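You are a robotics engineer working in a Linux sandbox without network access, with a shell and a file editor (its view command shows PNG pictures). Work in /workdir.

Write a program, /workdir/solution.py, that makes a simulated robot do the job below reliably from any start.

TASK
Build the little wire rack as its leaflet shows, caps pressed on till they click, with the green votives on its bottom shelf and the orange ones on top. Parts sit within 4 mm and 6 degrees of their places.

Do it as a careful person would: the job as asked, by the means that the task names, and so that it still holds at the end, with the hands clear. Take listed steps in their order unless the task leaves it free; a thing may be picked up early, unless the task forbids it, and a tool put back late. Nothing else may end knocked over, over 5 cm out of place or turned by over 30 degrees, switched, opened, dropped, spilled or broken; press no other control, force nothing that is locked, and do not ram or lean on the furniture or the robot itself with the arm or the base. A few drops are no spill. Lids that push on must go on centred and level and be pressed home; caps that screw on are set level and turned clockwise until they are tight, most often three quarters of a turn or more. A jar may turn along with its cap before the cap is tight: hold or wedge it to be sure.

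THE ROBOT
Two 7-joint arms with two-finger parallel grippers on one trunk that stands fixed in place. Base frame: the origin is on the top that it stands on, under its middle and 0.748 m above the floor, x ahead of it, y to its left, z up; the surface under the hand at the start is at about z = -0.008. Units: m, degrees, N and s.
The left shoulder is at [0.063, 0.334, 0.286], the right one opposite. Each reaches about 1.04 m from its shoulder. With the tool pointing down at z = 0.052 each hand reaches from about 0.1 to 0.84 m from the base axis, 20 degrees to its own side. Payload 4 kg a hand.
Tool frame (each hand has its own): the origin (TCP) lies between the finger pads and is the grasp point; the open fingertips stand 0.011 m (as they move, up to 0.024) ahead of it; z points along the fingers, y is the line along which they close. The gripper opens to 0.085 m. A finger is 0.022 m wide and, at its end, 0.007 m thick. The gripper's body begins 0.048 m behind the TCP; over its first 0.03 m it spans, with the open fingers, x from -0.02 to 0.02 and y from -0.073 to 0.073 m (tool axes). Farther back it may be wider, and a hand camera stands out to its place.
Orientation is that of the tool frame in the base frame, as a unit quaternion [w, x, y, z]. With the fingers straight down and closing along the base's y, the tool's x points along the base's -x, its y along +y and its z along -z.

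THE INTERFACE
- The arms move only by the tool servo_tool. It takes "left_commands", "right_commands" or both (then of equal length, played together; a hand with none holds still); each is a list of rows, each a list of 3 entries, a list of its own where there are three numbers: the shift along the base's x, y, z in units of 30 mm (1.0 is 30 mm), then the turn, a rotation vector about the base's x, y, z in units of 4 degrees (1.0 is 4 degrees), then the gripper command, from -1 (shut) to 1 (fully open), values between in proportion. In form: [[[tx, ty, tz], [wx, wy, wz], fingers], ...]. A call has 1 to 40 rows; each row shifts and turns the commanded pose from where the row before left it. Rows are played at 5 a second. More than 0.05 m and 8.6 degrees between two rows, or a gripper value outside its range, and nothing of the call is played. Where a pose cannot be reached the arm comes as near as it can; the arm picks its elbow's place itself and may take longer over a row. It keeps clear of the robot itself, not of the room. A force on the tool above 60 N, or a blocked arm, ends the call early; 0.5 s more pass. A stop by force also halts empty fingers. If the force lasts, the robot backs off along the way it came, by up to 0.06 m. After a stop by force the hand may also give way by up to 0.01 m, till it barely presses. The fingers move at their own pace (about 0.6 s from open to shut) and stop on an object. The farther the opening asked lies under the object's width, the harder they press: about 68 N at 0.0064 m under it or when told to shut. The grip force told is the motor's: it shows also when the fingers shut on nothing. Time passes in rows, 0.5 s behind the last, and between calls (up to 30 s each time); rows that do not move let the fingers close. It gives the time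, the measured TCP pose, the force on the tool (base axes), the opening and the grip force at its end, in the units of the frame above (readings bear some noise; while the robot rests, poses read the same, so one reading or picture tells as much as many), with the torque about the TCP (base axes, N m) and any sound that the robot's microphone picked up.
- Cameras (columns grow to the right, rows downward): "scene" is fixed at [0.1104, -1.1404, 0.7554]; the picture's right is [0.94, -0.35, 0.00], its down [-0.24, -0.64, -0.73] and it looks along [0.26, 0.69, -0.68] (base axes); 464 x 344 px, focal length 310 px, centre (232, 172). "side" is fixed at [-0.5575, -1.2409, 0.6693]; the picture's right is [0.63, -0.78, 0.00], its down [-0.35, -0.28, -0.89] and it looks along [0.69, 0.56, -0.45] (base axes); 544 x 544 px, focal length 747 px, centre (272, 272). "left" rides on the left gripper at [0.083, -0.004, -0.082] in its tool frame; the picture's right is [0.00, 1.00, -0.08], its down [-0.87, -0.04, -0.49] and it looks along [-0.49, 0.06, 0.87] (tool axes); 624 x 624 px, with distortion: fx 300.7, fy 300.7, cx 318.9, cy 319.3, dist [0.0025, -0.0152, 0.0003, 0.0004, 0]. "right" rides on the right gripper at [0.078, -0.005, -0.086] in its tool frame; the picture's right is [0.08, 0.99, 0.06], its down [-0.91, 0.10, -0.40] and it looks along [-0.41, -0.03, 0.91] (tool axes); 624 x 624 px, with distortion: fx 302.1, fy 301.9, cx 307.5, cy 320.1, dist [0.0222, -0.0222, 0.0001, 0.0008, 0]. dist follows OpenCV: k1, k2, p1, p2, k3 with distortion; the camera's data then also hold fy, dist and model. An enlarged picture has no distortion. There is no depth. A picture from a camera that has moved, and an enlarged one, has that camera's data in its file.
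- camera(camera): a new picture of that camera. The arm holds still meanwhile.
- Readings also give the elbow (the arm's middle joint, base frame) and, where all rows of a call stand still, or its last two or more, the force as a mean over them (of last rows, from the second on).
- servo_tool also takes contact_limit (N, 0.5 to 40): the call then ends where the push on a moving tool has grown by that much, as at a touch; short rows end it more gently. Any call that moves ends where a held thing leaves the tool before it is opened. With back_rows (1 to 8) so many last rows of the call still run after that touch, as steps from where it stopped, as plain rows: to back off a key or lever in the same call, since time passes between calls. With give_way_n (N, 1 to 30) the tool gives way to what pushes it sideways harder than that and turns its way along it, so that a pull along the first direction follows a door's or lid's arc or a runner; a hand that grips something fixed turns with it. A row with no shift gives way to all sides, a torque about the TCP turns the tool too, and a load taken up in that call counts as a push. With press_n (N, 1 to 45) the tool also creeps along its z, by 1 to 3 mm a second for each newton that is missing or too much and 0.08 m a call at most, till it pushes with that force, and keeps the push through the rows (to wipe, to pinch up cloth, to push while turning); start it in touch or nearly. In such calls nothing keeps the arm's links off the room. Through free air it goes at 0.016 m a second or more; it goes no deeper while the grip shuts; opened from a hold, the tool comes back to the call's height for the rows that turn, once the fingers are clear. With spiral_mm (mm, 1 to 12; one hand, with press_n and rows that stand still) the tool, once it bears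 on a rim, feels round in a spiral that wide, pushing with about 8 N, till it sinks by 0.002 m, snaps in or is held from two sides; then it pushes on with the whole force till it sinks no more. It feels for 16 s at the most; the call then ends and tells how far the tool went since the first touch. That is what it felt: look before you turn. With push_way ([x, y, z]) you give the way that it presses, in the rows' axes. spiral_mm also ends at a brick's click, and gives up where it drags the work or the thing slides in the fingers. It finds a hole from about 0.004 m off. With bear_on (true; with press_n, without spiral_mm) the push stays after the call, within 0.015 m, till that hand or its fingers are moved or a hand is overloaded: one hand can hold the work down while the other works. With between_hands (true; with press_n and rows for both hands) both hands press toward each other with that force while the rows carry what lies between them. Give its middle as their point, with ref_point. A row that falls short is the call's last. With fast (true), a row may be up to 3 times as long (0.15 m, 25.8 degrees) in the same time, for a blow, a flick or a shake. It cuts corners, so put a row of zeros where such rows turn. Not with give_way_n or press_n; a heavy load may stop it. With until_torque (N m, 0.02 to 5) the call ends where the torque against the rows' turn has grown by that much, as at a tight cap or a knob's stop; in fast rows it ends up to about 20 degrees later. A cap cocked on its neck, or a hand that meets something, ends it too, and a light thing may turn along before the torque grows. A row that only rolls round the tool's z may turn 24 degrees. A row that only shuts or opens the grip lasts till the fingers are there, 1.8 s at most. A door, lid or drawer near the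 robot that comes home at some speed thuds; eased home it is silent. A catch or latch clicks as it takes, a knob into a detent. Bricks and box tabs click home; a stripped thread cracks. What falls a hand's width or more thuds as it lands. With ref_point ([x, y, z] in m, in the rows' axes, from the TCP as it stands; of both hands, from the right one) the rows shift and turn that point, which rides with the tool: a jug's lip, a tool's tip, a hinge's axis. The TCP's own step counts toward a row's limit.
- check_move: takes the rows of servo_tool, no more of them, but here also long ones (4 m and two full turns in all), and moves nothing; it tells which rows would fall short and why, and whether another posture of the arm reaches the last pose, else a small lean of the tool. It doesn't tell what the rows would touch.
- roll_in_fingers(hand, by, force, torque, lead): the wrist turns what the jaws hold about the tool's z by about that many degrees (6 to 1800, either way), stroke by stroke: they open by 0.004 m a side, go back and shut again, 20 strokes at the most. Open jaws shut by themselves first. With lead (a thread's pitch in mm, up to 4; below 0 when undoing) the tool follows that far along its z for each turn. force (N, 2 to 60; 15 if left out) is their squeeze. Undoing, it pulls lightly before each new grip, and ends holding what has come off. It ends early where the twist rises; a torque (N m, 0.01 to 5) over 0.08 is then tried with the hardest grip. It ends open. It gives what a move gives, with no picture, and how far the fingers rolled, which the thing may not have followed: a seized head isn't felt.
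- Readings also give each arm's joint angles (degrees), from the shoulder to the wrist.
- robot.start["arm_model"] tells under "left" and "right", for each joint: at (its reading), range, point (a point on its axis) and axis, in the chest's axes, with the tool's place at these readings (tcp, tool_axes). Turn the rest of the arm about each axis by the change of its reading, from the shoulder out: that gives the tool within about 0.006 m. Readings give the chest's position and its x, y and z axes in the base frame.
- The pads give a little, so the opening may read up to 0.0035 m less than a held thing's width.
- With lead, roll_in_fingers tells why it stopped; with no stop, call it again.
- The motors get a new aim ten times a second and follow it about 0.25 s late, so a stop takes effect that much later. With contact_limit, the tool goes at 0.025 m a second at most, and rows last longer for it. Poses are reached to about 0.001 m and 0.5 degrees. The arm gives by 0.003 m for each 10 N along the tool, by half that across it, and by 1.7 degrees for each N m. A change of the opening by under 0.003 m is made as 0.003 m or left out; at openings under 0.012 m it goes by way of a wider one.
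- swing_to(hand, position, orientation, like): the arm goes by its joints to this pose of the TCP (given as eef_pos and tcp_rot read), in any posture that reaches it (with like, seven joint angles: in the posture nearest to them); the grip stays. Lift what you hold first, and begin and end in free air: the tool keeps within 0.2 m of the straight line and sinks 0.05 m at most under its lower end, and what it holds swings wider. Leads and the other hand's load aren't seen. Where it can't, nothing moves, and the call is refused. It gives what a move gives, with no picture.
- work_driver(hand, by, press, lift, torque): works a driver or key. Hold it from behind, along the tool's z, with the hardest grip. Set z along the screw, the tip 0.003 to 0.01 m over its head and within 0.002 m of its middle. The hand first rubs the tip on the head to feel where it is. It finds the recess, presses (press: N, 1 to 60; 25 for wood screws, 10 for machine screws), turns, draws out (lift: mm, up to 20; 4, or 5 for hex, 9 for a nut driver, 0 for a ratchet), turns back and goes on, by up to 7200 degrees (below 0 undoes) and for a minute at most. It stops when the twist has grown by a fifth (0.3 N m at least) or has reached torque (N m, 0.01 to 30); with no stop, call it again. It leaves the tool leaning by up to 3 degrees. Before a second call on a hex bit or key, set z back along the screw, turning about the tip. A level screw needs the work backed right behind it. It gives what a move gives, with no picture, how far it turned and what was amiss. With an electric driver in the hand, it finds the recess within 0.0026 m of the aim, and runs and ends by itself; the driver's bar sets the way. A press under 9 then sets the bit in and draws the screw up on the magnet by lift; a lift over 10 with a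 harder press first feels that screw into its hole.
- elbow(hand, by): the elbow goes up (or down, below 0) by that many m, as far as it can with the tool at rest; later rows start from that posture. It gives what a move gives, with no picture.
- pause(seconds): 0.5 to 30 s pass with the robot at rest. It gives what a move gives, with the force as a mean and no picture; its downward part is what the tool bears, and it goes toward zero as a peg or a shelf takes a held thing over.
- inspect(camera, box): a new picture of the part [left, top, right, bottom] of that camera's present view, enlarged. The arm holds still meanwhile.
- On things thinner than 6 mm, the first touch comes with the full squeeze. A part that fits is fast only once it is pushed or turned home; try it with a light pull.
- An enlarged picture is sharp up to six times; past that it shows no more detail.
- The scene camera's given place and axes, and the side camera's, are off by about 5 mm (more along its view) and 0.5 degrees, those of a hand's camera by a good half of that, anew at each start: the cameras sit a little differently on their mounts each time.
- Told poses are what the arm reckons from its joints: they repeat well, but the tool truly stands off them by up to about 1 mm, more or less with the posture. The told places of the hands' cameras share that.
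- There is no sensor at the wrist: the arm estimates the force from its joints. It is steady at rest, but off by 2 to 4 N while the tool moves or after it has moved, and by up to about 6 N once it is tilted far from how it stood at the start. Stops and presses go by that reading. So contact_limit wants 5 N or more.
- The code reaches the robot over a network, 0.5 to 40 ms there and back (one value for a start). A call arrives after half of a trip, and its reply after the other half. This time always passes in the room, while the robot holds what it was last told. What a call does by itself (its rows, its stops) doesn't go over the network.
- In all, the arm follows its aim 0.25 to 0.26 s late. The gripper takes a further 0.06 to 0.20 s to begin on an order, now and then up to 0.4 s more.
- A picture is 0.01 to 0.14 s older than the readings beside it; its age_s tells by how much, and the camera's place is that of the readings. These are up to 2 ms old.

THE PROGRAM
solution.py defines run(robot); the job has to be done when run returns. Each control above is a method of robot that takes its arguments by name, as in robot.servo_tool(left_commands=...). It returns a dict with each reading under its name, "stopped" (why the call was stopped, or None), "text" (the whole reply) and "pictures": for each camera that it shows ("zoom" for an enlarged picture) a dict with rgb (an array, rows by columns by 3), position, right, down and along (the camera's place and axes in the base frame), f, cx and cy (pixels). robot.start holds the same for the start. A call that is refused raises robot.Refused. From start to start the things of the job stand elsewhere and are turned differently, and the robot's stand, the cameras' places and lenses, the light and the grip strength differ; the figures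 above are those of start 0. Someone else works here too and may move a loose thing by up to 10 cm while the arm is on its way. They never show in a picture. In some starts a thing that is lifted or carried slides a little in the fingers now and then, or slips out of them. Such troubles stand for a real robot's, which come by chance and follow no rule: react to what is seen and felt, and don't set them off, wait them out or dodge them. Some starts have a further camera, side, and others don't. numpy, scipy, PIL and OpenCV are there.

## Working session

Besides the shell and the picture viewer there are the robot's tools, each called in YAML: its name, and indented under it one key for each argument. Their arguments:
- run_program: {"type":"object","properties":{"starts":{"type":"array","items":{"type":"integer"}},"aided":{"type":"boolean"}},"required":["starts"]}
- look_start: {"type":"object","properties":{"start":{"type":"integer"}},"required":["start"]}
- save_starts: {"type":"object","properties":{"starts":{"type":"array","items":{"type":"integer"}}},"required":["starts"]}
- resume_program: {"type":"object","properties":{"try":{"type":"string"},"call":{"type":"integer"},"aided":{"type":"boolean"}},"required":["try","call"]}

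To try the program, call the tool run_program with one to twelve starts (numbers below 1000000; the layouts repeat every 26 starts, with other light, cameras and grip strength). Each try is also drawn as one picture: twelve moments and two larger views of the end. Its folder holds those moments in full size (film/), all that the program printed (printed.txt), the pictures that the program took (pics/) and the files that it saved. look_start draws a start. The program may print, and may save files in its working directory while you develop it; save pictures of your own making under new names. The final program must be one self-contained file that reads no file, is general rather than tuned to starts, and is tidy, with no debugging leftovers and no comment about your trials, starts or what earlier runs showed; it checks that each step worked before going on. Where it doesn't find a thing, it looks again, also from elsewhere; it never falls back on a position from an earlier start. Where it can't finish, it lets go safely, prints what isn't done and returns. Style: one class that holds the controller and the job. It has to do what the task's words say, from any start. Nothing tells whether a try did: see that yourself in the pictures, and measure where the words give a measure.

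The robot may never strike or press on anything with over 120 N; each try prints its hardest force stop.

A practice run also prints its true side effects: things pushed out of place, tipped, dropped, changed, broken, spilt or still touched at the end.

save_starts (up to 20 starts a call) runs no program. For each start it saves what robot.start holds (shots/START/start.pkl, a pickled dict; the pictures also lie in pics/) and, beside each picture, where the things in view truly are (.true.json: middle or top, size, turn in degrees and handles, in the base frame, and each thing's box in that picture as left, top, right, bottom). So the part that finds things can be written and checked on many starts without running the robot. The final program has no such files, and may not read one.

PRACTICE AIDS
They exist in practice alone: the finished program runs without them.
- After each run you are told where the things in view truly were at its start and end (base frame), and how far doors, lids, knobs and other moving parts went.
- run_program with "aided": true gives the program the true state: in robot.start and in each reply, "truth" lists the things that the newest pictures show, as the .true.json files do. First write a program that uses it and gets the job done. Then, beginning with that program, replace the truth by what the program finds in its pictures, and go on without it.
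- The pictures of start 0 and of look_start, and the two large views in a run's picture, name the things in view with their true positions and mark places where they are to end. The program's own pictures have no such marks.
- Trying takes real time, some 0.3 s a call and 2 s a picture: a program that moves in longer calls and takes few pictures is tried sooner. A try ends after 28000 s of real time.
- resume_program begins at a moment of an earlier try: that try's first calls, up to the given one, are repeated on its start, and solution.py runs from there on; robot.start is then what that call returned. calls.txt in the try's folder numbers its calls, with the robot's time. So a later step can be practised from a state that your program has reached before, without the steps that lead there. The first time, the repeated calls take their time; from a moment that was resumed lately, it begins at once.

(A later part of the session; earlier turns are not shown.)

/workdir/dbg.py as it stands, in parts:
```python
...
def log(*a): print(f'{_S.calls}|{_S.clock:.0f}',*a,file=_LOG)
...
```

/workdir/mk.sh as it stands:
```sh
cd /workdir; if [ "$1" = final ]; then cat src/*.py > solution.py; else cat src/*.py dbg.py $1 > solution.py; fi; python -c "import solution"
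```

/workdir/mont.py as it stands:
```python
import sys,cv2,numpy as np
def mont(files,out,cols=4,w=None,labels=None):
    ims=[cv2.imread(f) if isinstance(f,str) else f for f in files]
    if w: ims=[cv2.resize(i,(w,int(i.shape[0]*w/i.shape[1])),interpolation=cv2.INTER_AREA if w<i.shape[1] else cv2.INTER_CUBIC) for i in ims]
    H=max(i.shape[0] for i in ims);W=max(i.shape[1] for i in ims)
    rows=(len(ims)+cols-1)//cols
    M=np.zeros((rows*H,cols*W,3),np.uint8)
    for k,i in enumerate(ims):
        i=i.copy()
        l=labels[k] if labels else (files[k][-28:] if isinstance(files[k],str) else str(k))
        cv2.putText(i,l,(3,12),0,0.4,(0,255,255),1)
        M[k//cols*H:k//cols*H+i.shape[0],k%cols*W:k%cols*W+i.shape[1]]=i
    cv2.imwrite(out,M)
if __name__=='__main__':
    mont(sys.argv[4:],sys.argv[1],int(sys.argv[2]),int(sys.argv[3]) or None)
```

View /workdir/runs/012_start7/film.png

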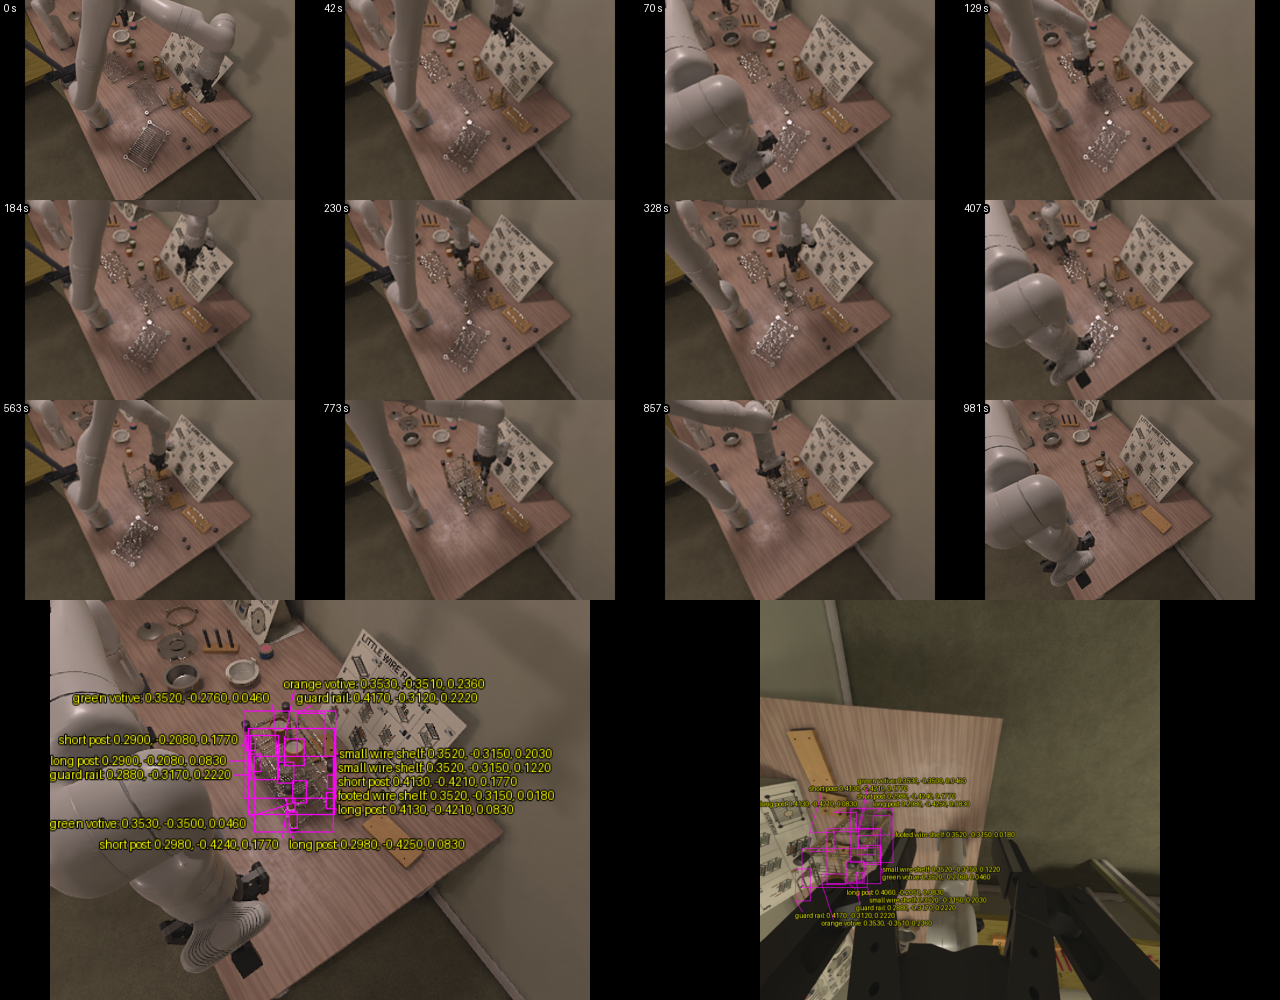

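```bash
cd /workdir
L=runs/012_start7/log.txt; grep -v "servo\|swing" $L | sed 's/  */ /g' | cut -c1-150 | head -150
```

```text
9|22 CAL right [-0.7 0.4 3.8 0.2 0.1 0.2]
78|60 CAL left [ 2.5 1.5 -5.1 -0.0 -0.0 -0.3]
108|71 SURVEY 1.031 -0.3 [('fo', 73), ('sh', 82), ('sh', 80), ('lo', 59), ('lo', 57), ('lo', 56), ('lo', 52), ('sh', 59), ('sh', 54), ('sh', 53), ('sh
108|71 [('fo', 352, -315), ('sh', 271, -23), ('sh', 216, -581), ('lo', 503, -241), ('lo', 460, -413), ('lo', 515, -439), ('lo', 514, -475), ('sh', 474
108|71 STEP long post
114|93 M find_rack #1 [-0.2 -0.6 -0.1 0.0 0.0 0.0] 63/0.1/-1 56/0.0/-0 59/0.1/-0 77/0.1/-0
114|93 PLAN long post right [ 460.0 -413.3 15.1] cost 0.7 tilt -0
122|107 M pick #5 [ 0.3 -0.3 -0.5 0.0 0.0 0.0] 66/0.0/-0
130|121 M put #6 [ 0.1 0.4 -0.6 0.0 -0.0 -0.0] 75/0.0/0
131|121 M put #7 [0.1 0.7 0.0 0.0 0.0 0.0] 59/0.0/-1
139|134 PUT True []
142|138 M fit #8 [-0.1 1.4 -0.0 0.0 -0.1 1.0] 74/0.1/0
142|138 PLAN long post right [ 513.9 -475.3 14.9] cost 0.2 tilt -0
146|144 M pick #9 [ 0.3 0.4 -0.3 0.0 0.0 0.0] 74/0.0/-0
154|158 M put #10 [ 0.2 -0.1 -0.3 -0.1 0.0 -0.0] 71/0.1/0
155|158 M put #11 [ 0.5 0.6 0.0 0.0 0.0 -0.0] 85/0.0/-4
158|165 PUT True []
161|169 M fit #12 [ 0.3 1.0 0.6 0.0 -0.0 -1.8] 74/0.1/-0
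161|169 PLAN long post right [ 515.1 -438.6 14.5] cost 0.0 tilt -0
165|174 M pick #13 [-0.3 -0.1 0.0 0.0 0.0 0.0] 73/0.0/0
173|188 M put #14 [ 0.2 0.2 -0.9 -0.2 -0.1 -0.0] 66/0.2/0
174|188 M put #15 [ 0.6 0.6 0.0 0.0 0.0 -0.0] 84/0.0/-1
180|198 PUT True []
183|201 M fit #16 [-1.0 1.0 0.5 0.0 -0.0 1.1] 73/0.0/0
183|201 PLAN long post right [ 502.8 -241.0 14.8] cost 0.1 tilt -0
187|206 M pick #17 [0.1 0.4 0.1 0.0 0.0 0.0] 66/0.0/0
195|220 M put #18 [-0.3 0.3 -0.6 0.1 -0.0 -0.0] 78/0.1/0
196|220 M put #19 [0.9 0.7 0.0 0.0 0.0 0.0] 78/0.0/-1
205|234 PUT True []
208|238 M fit #20 [-0.3 0.9 0.6 0.0 -0.0 1.0] 72/0.1/0
208|238 STEP votive
215|241 M find_rack #21 [ 1.0 0.7 0.5 0.0 0.0 -0.0] 74/0.3/-0 65/0.3/-0 76/0.3/-0 87/0.2/0
215|241 PLAN votive right [457.4 71.8 -0.2] cost 0.4 tilt -0
218|247 M pick #25 [-0.8 -0.2 -0.3 0.0 0.0 0.0] 57/0.0/-0
226|261 M put #26 [-1.0 0.1 -0.2 -0.0 0.4 0.0] 49/0.4/1
226|261 M put #27 NONE 
229|267 PUT True []
232|270 M fit #27 [ 0.3 1.1 -0.8 -0.2 0.2 0.3] 57/0.3/0
232|270 PLAN votive right [ 417.8 -125.0 -0.3] cost 0.5 tilt -0
236|279 M pick #28 [-0.2 -0.4 -0.2 0.0 0.0 0.0] 56/0.0/-0
244|292 M put #29 [ 0.1 -0.4 -0.1 -0.2 -0.1 0.0] 58/0.2/0
244|292 M put #30 NONE 
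247|298 PUT True []
250|302 M fit #30 [-0.1 1.0 -0.6 0.1 -0.1 0.2] 59/0.1/0
250|302 STEP shelf
257|307 M find_rack #31 [-0.5 0.1 -0.2 0.0 0.0 -0.0] 81/0.3/-0 62/0.3/0 79/0.3/-0 93/0.2/-0
257|307 PLAN shelf right [ 216.3 -581.1 -0.4] cost 2.3 tilt -0
263|313 M pick #35 [-0.1 -0.0 0.2 0.0 0.0 -0.0] 57/0.0/0 82/0.1/-0 79/0.0/0 67/0.1/-1
268|322 !! pick the fingers met something on their way to a shelf
369|375 SURVEY 1.031 -0.3 [('sh', 82), ('sh', 82), ('sh', 58), ('sh', 55), ('sh', 55), ('sh', 54), ('vo', 82), ('vo', 77), ('ca', 90), ('ca', 89), ('c
369|375 [('sh', 271, -23), ('sh', 175, -528), ('sh', 474, -248), ('sh', 529, -208), ('sh', 473, -453), ('sh', 474, -210), ('vo', 521, -139), ('vo', 40
369|375 PLAN shelf left [270.9 -22.6 -0.7] cost 2.6 tilt -0
375|388 M pick #39 [ 0.5 -0.0 0.5 0.0 0.0 0.0] 65/0.1/0 68/0.1/-0 51/0.2/-1 61/0.1/-0
387|416 M put #43 [-0.3 -0.6 -1.3 0.1 0.7 -0.3] 74/0.0/0 70/0.0/-0
389|416 M put #45 NONE 26 19
400|434 PUT True []
405|437 M fit #47 [ 0.1 0.1 0.3 -0.1 0.1 0.0] 41/0.0/0 58/0.0/0 56/0.0/-0
405|437 STEP short post
415|454 M find_rack #50 [ 0.4 -0.1 -0.2 0.0 0.0 -0.0] 56/0.2/0 45/0.3/-2 56/0.3/-1 55/0.2/2
415|454 PLAN short post right [ 472.8 -453.5 14.7] cost 0.0 tilt -0
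418|458 M pick #54 [ 0.1 -0.2 0.0 0.0 0.0 0.0] 70/0.0/0
426|472 M put #55 [ 0.0 -0.2 -0.7 -0.2 -0.3 -0.0] 72/0.2/1
427|472 M put #56 [-0.2 0.2 0.0 0.0 0.0 0.0] 50/0.0/-4
432|481 PUT True []
435|485 M fit #57 [-0.1 0.6 0.4 -0.0 -0.1 0.4] 80/0.1/0
435|485 PLAN short post right [ 529.2 -208.4 14.4] cost 0.1 tilt -0
439|491 M pick #58 [-0.1 -0.2 0.4 0.0 0.0 0.0] 71/0.0/0
447|504 M put #59 [-0.0 0.1 -0.4 0.1 -0.2 -0.0] 77/0.2/0
448|504 M put #60 [-0.0 -0.5 0.0 0.0 0.0 0.0] 68/0.0/1
451|512 PUT True []
454|515 M fit #61 [ 0.1 0.6 0.4 0.1 -0.1 0.3] 76/0.1/0
454|515 PLAN short post right [ 473.6 -210.3 14.4] cost 0.3 tilt -0
458|521 M pick #62 [-0.3 -0.2 0.2 0.0 0.0 0.0] 62/0.0/-0
466|535 M put #63 [-0.4 0.3 -0.5 0.2 -0.2 -0.0] 61/0.2/0
467|535 M put #64 [ 0.2 0.4 0.0 0.0 0.0 -0.0] 37/0.0/1
475|547 PUT True []
478|551 M fit #65 [ 0.1 0.3 0.7 0.1 -0.1 -1.4] 66/0.1/0
478|551 PLAN short post right [ 474.0 -248.4 14.4] cost 0.0 tilt -0
482|557 M pick #66 [ 0.2 -0.2 0.2 0.0 0.0 0.0] 70/0.0/0
490|568 M put #67 [-0.1 0.6 0.4 0.1 -0.1 -0.0] 67/0.1/0
491|568 M put #68 [-0.1 -0.0 0.0 0.0 0.0 -0.0] 67/0.0/-1
500|582 PUT True []
503|586 M fit #69 [-0.2 -0.1 0.9 0.1 -0.1 0.5] 62/0.1/0
503|586 STEP shelf
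510|589 M find_rack #70 [0.1 0.1 0.5 0.0 0.0 0.1] 87/0.3/0 55/0.1/0 75/0.0/0 92/0.2/0
510|589 PLAN shelf right [ 174.6 -527.6 -0.3] cost 2.9 tilt -0
516|596 M pick #74 [-0.2 0.0 -0.1 0.0 0.0 -0.0] 79/0.0/0 65/0.1/-0 56/0.0/-0 83/0.1/0
528|615 M put #78 [ 0.7 -0.3 -1.0 0.1 0.8 0.1] 74/0.0/0 91/0.0/-0
530|615 M put #80 NONE 26 24
539|631 PUT True []
544|635 M fit #82 [-0.6 -0.4 0.4 -0.1 -0.0 0.1] 46/0.0/0 55/0.0/-0 60/0.0/0
544|635 STEP cap
550|638 M find_rack #85 [-0.2 -0.2 0.1 0.0 0.0 0.0] 50/0.2/1 49/0.1/-3 62/0.0/-2 78/0.2/0
550|638 PLAN cap right [ 390.0 -698.4 -0.5] cost 1.4 tilt -0
553|645 M pick #89 [ 0.2 -0.4 -0.0 0.0 0.0 0.0] 81/0.0/0
562|661 M put #90 [ 0.4 -0.0 3.3 0.5 -0.4 0.0] 71/0.0/-0
563|661 M put #91 [-0.4 0.3 0.0 0.0 0.0 0.0] 44/0.0/-0
579|682 PUT True ['snap']
582|685 M fit #92 [ 0.1 -0.1 0.9 0.7 0.2 -0.3] 85/0.1/-0
582|685 PLAN cap right [ 394.0 -654.2 -0.5] cost 1.4 tilt -0
586|694 M pick #93 [-0.0 -0.1 -0.3 0.0 0.0 0.0] 78/0.0/-0
594|707 M put #94 [ 0.3 0.4 0.7 0.3 -0.0 0.0] 70/0.0/0
595|707 M put #95 [ 0.2 -0.1 0.0 0.0 0.0 -0.0] 42/0.0/-3
609|725 PUT True ['snap']
612|729 M fit #96 [0.2 0.3 0.6 0.1 0.6 0.5] 85/0.1/-0
612|729 PLAN cap right [ 570.4 -696.3 -0.5] cost 1.4 tilt -0
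615|736 M pick #97 [ 0.1 -0.3 0.2 0.0 0.0 0.0] 79/0.0/0
623|748 M put #98 [0.1 0.2 0.0 0.2 0.1 0.0] 64/0.0/-0
624|748 M put #99 [-0.0 -0.1 0.0 0.0 0.0 0.0] 66/0.0/0
640|769 PUT True ['snap']
643|773 M fit #100 [ 0.6 0.5 0.5 0.8 0.4 -0.3] 72/0.2/-0
643|773 PLAN cap right [ 498.1 -359.6 -0.4] cost 1.6 tilt -0
647|780 M pick #101 [ 0.1 -0.0 -0.2 0.0 0.0 0.0] 79/0.0/-0
655|794 M put #102 [ 0.3 0.1 -0.1 -0.0 -0.6 0.0] 65/0.1/0
656|794 M put #103 [-0.2 -0.3 0.0 0.0 0.0 -0.0] 62/0.0/-1
673|816 PUT True ['snap']
676|820 M fit #104 [ 0.5 0.1 0.7 0.1 0.6 -1.9] 82/0.1/-0
676|820 STEP rail
682|823 M find_rack #105 [ 0.3 -0.3 0.3 0.0 0.0 0.1] 82/0.0/-1 81/0.0/-1 74/0.0/0 92/0.0/1
682|823 PLAN rail right [ 536.9 -586.8 3.8] cost 0.5 tilt -0
685|828 M pick #109 [-0.3 0.2 -0.9 0.0 0.0 0.0] 75/0.0/-0
696|850 M put #110 [-0.2 0.1 0.9 0.2 0.1 -0.0] 74/0.0/-0
698|850 M put #111 [-0.1 -0.0 0.0 0.0 0.0 0.0] - 64/0.0/-0
701|857 PUT True []
704|861 M fit #113 [ -2.4 -0.9 -10.1 -0.6 3.2 -0.2] 75/2.6/2
704|861 PLAN rail right [ 496.5 -595.2 3.8] cost 0.5 tilt -0
708|871 M pick #114 [ 0.0 -0.9 -0.4 0.0 0.0 -0.3] 67/0.3/-0
719|893 M put #115 [ 0.5 0.3 4.6 0.2 -3.0 -0.1] 75/0.0/-1
721|893 M put #116 [-0.3 -0.5 0.0 0.0 0.0 0.0] 66/0.0/-0 -
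728|904 PUT True []
731|908 M fit #118 [ 0.1 0.6 -1.1 -0.1 0.9 -0.1] 70/1.2/-0
731|908 STEP votive
738|914 M find_rack #119 [ 0.1 -0.1 -0.0 0.0 0.0 -0.1] 85/0.3/1 82/0.1/0 79/0.0/-0 86/0.3/-0
738|914 PLAN votive right [402.0 13.1 -0.2] cost 0.2 tilt -0
741|920 M pick #123 [-0.6 -0.2 -0.3 0.0 0.0 0.0] 53/0.0/-0
749|933 M put #124 [-0.4 -0.2 0.3 -0.1 0.0 0.0] 51/0.1/0
749|933 M put #125 NONE 
752|939 PUT True []
755|942 M fit #125 [ 0.0 0.1 -0.6 -0.2 0.3 0.0] 56/0.3/0
755|942 PLAN votive right [ 521.1 -138.7 -0.4] cost 0.2 tilt -0
759|949 M pick #126 [-0.4 -0.3 -0.3 0.0 0.0 0.0] 63/0.0/-0
767|964 M put #127 [-0.5 0.2 0.3 0.0 0.0 -0.0] 52/0.0/-0
767|964 M put #128 NONE 
770|969 PUT True []
773|973 M fit #128 [-0.4 -0.1 -0.5 -0.2 0.1 0.6] 56/0.2/0
777|981 END real 1655 cpu 55 MB 271
```

```bash
cd /workdir && cat > lg.sh <<'E'
# usage: lg.sh run from to
awk -F'|' -v a=$2 -v b=$3 '$1>=a && $1<=b' /workdir/runs/$1*/log.txt | sed 's/  */ /g;s/\[ /[/g' | if [ -z "$4" ]; then sed 's/ q \[[^]]*\]//'; else cat; fi | cut -c1-${W:-170}
E
sh lg.sh 012 123 141; sh lg.sh 012 264 268; sh lg.sh 012 379 401; sh lg.sh 012 555 580;sh lg.sh 012 699 702
```

```text
123|109 servo r [460.1 -414.1 176.7] F [0.2 -0.1 0.6] w 19.6 0.0 
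124|112 servo r [459.9 -413.7 135.7] F [-0.8 0.6 1.4] w 19.6 0.1 
125|114 servo r [460.1 -413.8 135.9] F [-0.6 1.2 0.6] w 9.2 69.4 
126|115 servo r [459.7 -414.1 171.5] F [-0.7 0.9 -2.3] w 9.2 69.9 
127|117 servo r [459.4 -414.0 305.0] F [-1.4 1.1 -1.3] w 9.2 69.7 
128|119 swing r [290.7 -209.0 304.9] F [0.1 -0.6 -1.1] w 9.2 69.9 
129|121 servo r [291.2 -208.3 201.3] F [-1.4 -1.4 0.2] w 9.2 70.0 
130|121 M put #6 [0.1 0.4 -0.6 0.0 -0.0 -0.0] 75/0.0/0
131|121 M put #7 [0.1 0.7 0.0 0.0 0.0 0.0] 59/0.0/-1
132|123 servo r [290.6 -209.1 169.5] F [-1.0 0.7 1.7] w 9.2 69.5 
133|124 servo r [290.0 -208.6 161.6] F [0.3 0.7 -0.6] w 9.2 69.5 
134|129 servo r [290.4 -208.6 142.4] F [-1.7 1.3 0.5] w 9.2 69.5 * {'stopped': "stopped in row 19 (right hand): the force on the tool changed by as much as was asked; the
135|130 servo r [290.5 -208.5 142.4] F [-2.0 1.2 3.3] w 9.2 69.4 
136|131 servo r [290.6 -208.4 142.4] F [-3.0 0.9 8.9] w 9.2 69.5 
137|132 servo r [290.8 -208.3 142.4] F [-3.4 0.7 11.6] w 9.2 69.5 
138|133 servo r [290.7 -208.6 142.4] F [-4.2 1.1 16.4] w 9.2 70.1 
139|134 servo r [290.7 -208.5 142.4] F [-2.0 0.8 0.2] w 9.2 69.1 
139|134 PUT True []
140|135 servo r [290.7 -208.5 142.4] F [-1.8 0.8 0.0] w 19.6 0.1 
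141|138 servo r [291.0 -208.5 202.5] F [-1.2 0.0 0.7] w 19.6 0.1 
264|314 servo r [193.0 -563.1 200.3] F [-1.4 1.8 -0.4] w 57.6 0.0 
265|316 swing r [121.3 -632.3 200.0] F [-0.8 -0.1 -0.3] w 57.6 0.0 
266|318 servo r [120.9 -631.5 84.7] F [-0.9 -0.3 0.4] w 57.6 0.1 
267|319 servo r [121.1 -631.5 64.9] F [-1.0 -0.9 0.3] w 16.5 0.0 
268|322 servo r [121.0 -631.7 38.0] F [-1.1 0.5 0.5] w 16.5 0.6 * {'stopped': "stopped in row 10 (right hand): the force on the tool changed by as much as was asked; the 
268|322 !! pick the fingers met something on their way to a shelf
379|402 servo l [267.3 84.7 65.1] F [1.2 -0.9 -0.6] w 16.5 0.1 
380|405 servo l [267.6 84.6 24.8] F [2.1 0.3 0.0] w 16.5 0.1 
381|407 servo l [267.8 84.5 24.8] F [1.9 0.4 3.5] w 3.5 66.3 
382|409 servo l [267.5 84.8 59.6] F [1.4 0.2 -2.4] w 3.5 65.9 
383|411 servo l [267.9 84.6 234.8] F [1.7 0.6 -1.9] w 3.5 66.0 
384|414 swing l [348.5 -206.1 235.2] F [2.2 -0.4 -2.2] w 3.5 66.0 
385|416 servo l [348.1 -207.3 199.8] F [1.3 -0.4 -1.7] w 3.5 65.6 
387|416 M put #43 [-0.3 -0.6 -1.3 0.1 0.7 -0.3] 74/0.0/0 70/0.0/-0
389|416 M put #45 NONE 26 19
390|418 servo l [348.0 -206.3 181.7] F [0.7 0.4 -1.9] w 3.5 65.6 
391|419 servo l [348.6 -205.4 174.2] F [0.6 0.9 -2.6] w 3.5 66.1 
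392|426 servo l [349.3 -206.5 140.5] F [0.6 0.3 -0.3] w 3.5 66.4 * {'stopped': "stopped in row 32 (left hand): the force on the tool changed by as much as was asked; the 
393|427 servo l [348.8 -206.0 140.5] F [1.3 1.5 2.1] w 3.5 64.9 
394|428 servo l [349.2 -206.1 140.5] F [0.2 -0.6 4.0] w 3.5 66.1 
395|428 servo l [349.4 -207.0 140.5] F [1.3 0.2 6.8] w 3.5 66.2 
396|429 servo l [349.4 -207.0 140.5] F [2.2 -0.2 7.9] w 3.5 65.0 
397|430 servo l [349.4 -206.9 140.5] F [1.6 -0.7 10.3] w 3.5 65.5 
398|431 servo l [349.4 -206.9 140.5] F [1.3 -0.3 11.7] w 3.5 66.2 
399|432 servo l [349.4 -207.0 140.5] F [0.8 0.7 14.5] w 3.5 66.0 
400|434 servo l [348.6 -206.3 140.4] F [2.1 -0.9 0.4] w 3.5 66.1 
400|434 PUT True []
401|435 servo l [348.6 -206.4 140.4] F [1.7 -0.5 -0.3] w 16.1 0.1 
555|650 servo r [389.6 -699.3 31.2] F [-0.1 0.6 0.2] w 31.9 0.1 
556|652 servo r [389.6 -699.3 31.2] F [-0.1 0.5 0.6] w 21.1 70.0 
557|653 servo r [390.2 -698.7 65.8] F [-1.0 -0.7 -1.1] w 21.1 69.6 
558|655 servo r [389.8 -699.3 270.1] F [-1.5 0.4 -0.6] w 21.1 69.8 
559|658 swing r [434.9 -396.8 302.4] F [-0.7 -0.5 -0.9] w 21.1 69.2 
560|660 swing r [289.9 -208.3 301.3] F [0.8 0.0 0.6] w 21.1 70.0 
561|661 servo r [290.4 -208.5 301.5] F [0.8 0.1 0.6] w 21.1 69.7 
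562|661 M put #90 [0.4 -0.0 3.3 0.5 -0.4 0.0] 71/0.0/-0
563|661 M put #91 [-0.4 0.3 0.0 0.0 0.0 0.0] 44/0.0/-0
564|663 servo r [290.1 -208.2 265.8] F [0.4 0.3 0.1] w 21.1 69.1 
565|664 servo r [289.7 -208.9 257.9] F [-0.9 -0.1 0.7] w 21.1 69.7 
566|669 servo r [290.1 -208.2 240.1] F [-0.7 0.0 1.3] w 21.1 69.4 * {'stopped': "stopped in row 20 (right hand): the force on the tool changed by as much as was asked; th
567|670 servo r [290.1 -208.1 240.1] F [-0.8 -0.1 3.4] w 21.1 69.0 
568|671 servo r [290.5 -207.9 240.0] F [-1.0 0.2 7.7] w 21.1 69.6 
569|672 servo r [290.2 -208.0 240.0] F [-1.2 0.3 11.1] w 21.1 69.5 
570|672 servo r [290.2 -207.8 240.0] F [-0.9 -0.4 15.7] w 21.1 69.7 
571|674 servo r [290.6 -208.1 239.9] F [-1.7 1.1 17.3] w 21.1 69.6 
572|674 servo r [290.6 -207.8 240.0] F [-1.6 0.1 21.9] w 21.1 69.8 
573|675 servo r [290.7 -207.6 240.0] F [-2.2 -0.2 24.4] w 21.1 69.7 
574|676 servo r [290.5 -207.6 239.9] F [-1.7 -0.6 28.6] w 21.1 69.4 
575|677 servo r [290.6 -208.0 239.9] F [-3.1 1.3 30.6] w 21.1 69.8 
576|678 servo r [290.6 -207.9 239.8] F [-3.0 0.4 35.0] w 21.1 69.8 
577|679 servo r [290.6 -207.8 239.7] F [-3.3 0.1 37.3] w 21.1 69.9 
578|680 servo r [290.1 -208.1 238.8] F [-3.5 -0.1 39.6] w 21.1 70.2 * {'heard': 'snap'}
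579|682 servo r [289.4 -208.1 238.8] F [0.4 1.2 0.6] w 21.1 70.1 
579|682 PUT True ['snap']
580|684 servo r [289.4 -208.1 238.7] F [0.4 0.9 0.7] w 31.9 0.1 
699|852 servo r [286.8 -316.0 268.2] F [-0.8 -1.1 0.4] w 4.0 64.9 
700|853 servo r [287.2 -315.8 260.7] F [-2.6 0.1 0.0] w 4.0 65.9 
701|857 servo r [287.5 -316.0 245.5] F [-1.3 0.0 4.7] w 4.0 65.2 
701|857 PUT True []
702|859 servo r [287.4 -316.0 245.5] F [-0.3 0.1 -0.7] w 16.1 0.0 
```

```bash
cd /workdir && cat > ov.sh <<'E'
# usage: ov.sh run n n n ...
r=$(ls -d /workdir/runs/$1*); shift; f=""; for n in "$@"; do f="$f $r/o/$(printf %03d $n).jpg"; done; python /workdir/mont.py /workdir/v/ov.png ${C:-4} ${S:-440} $f
E
sh ov.sh 012 6 26 43 45 46 56 90 91 110 111 113 115
```

```text
(no output)
```

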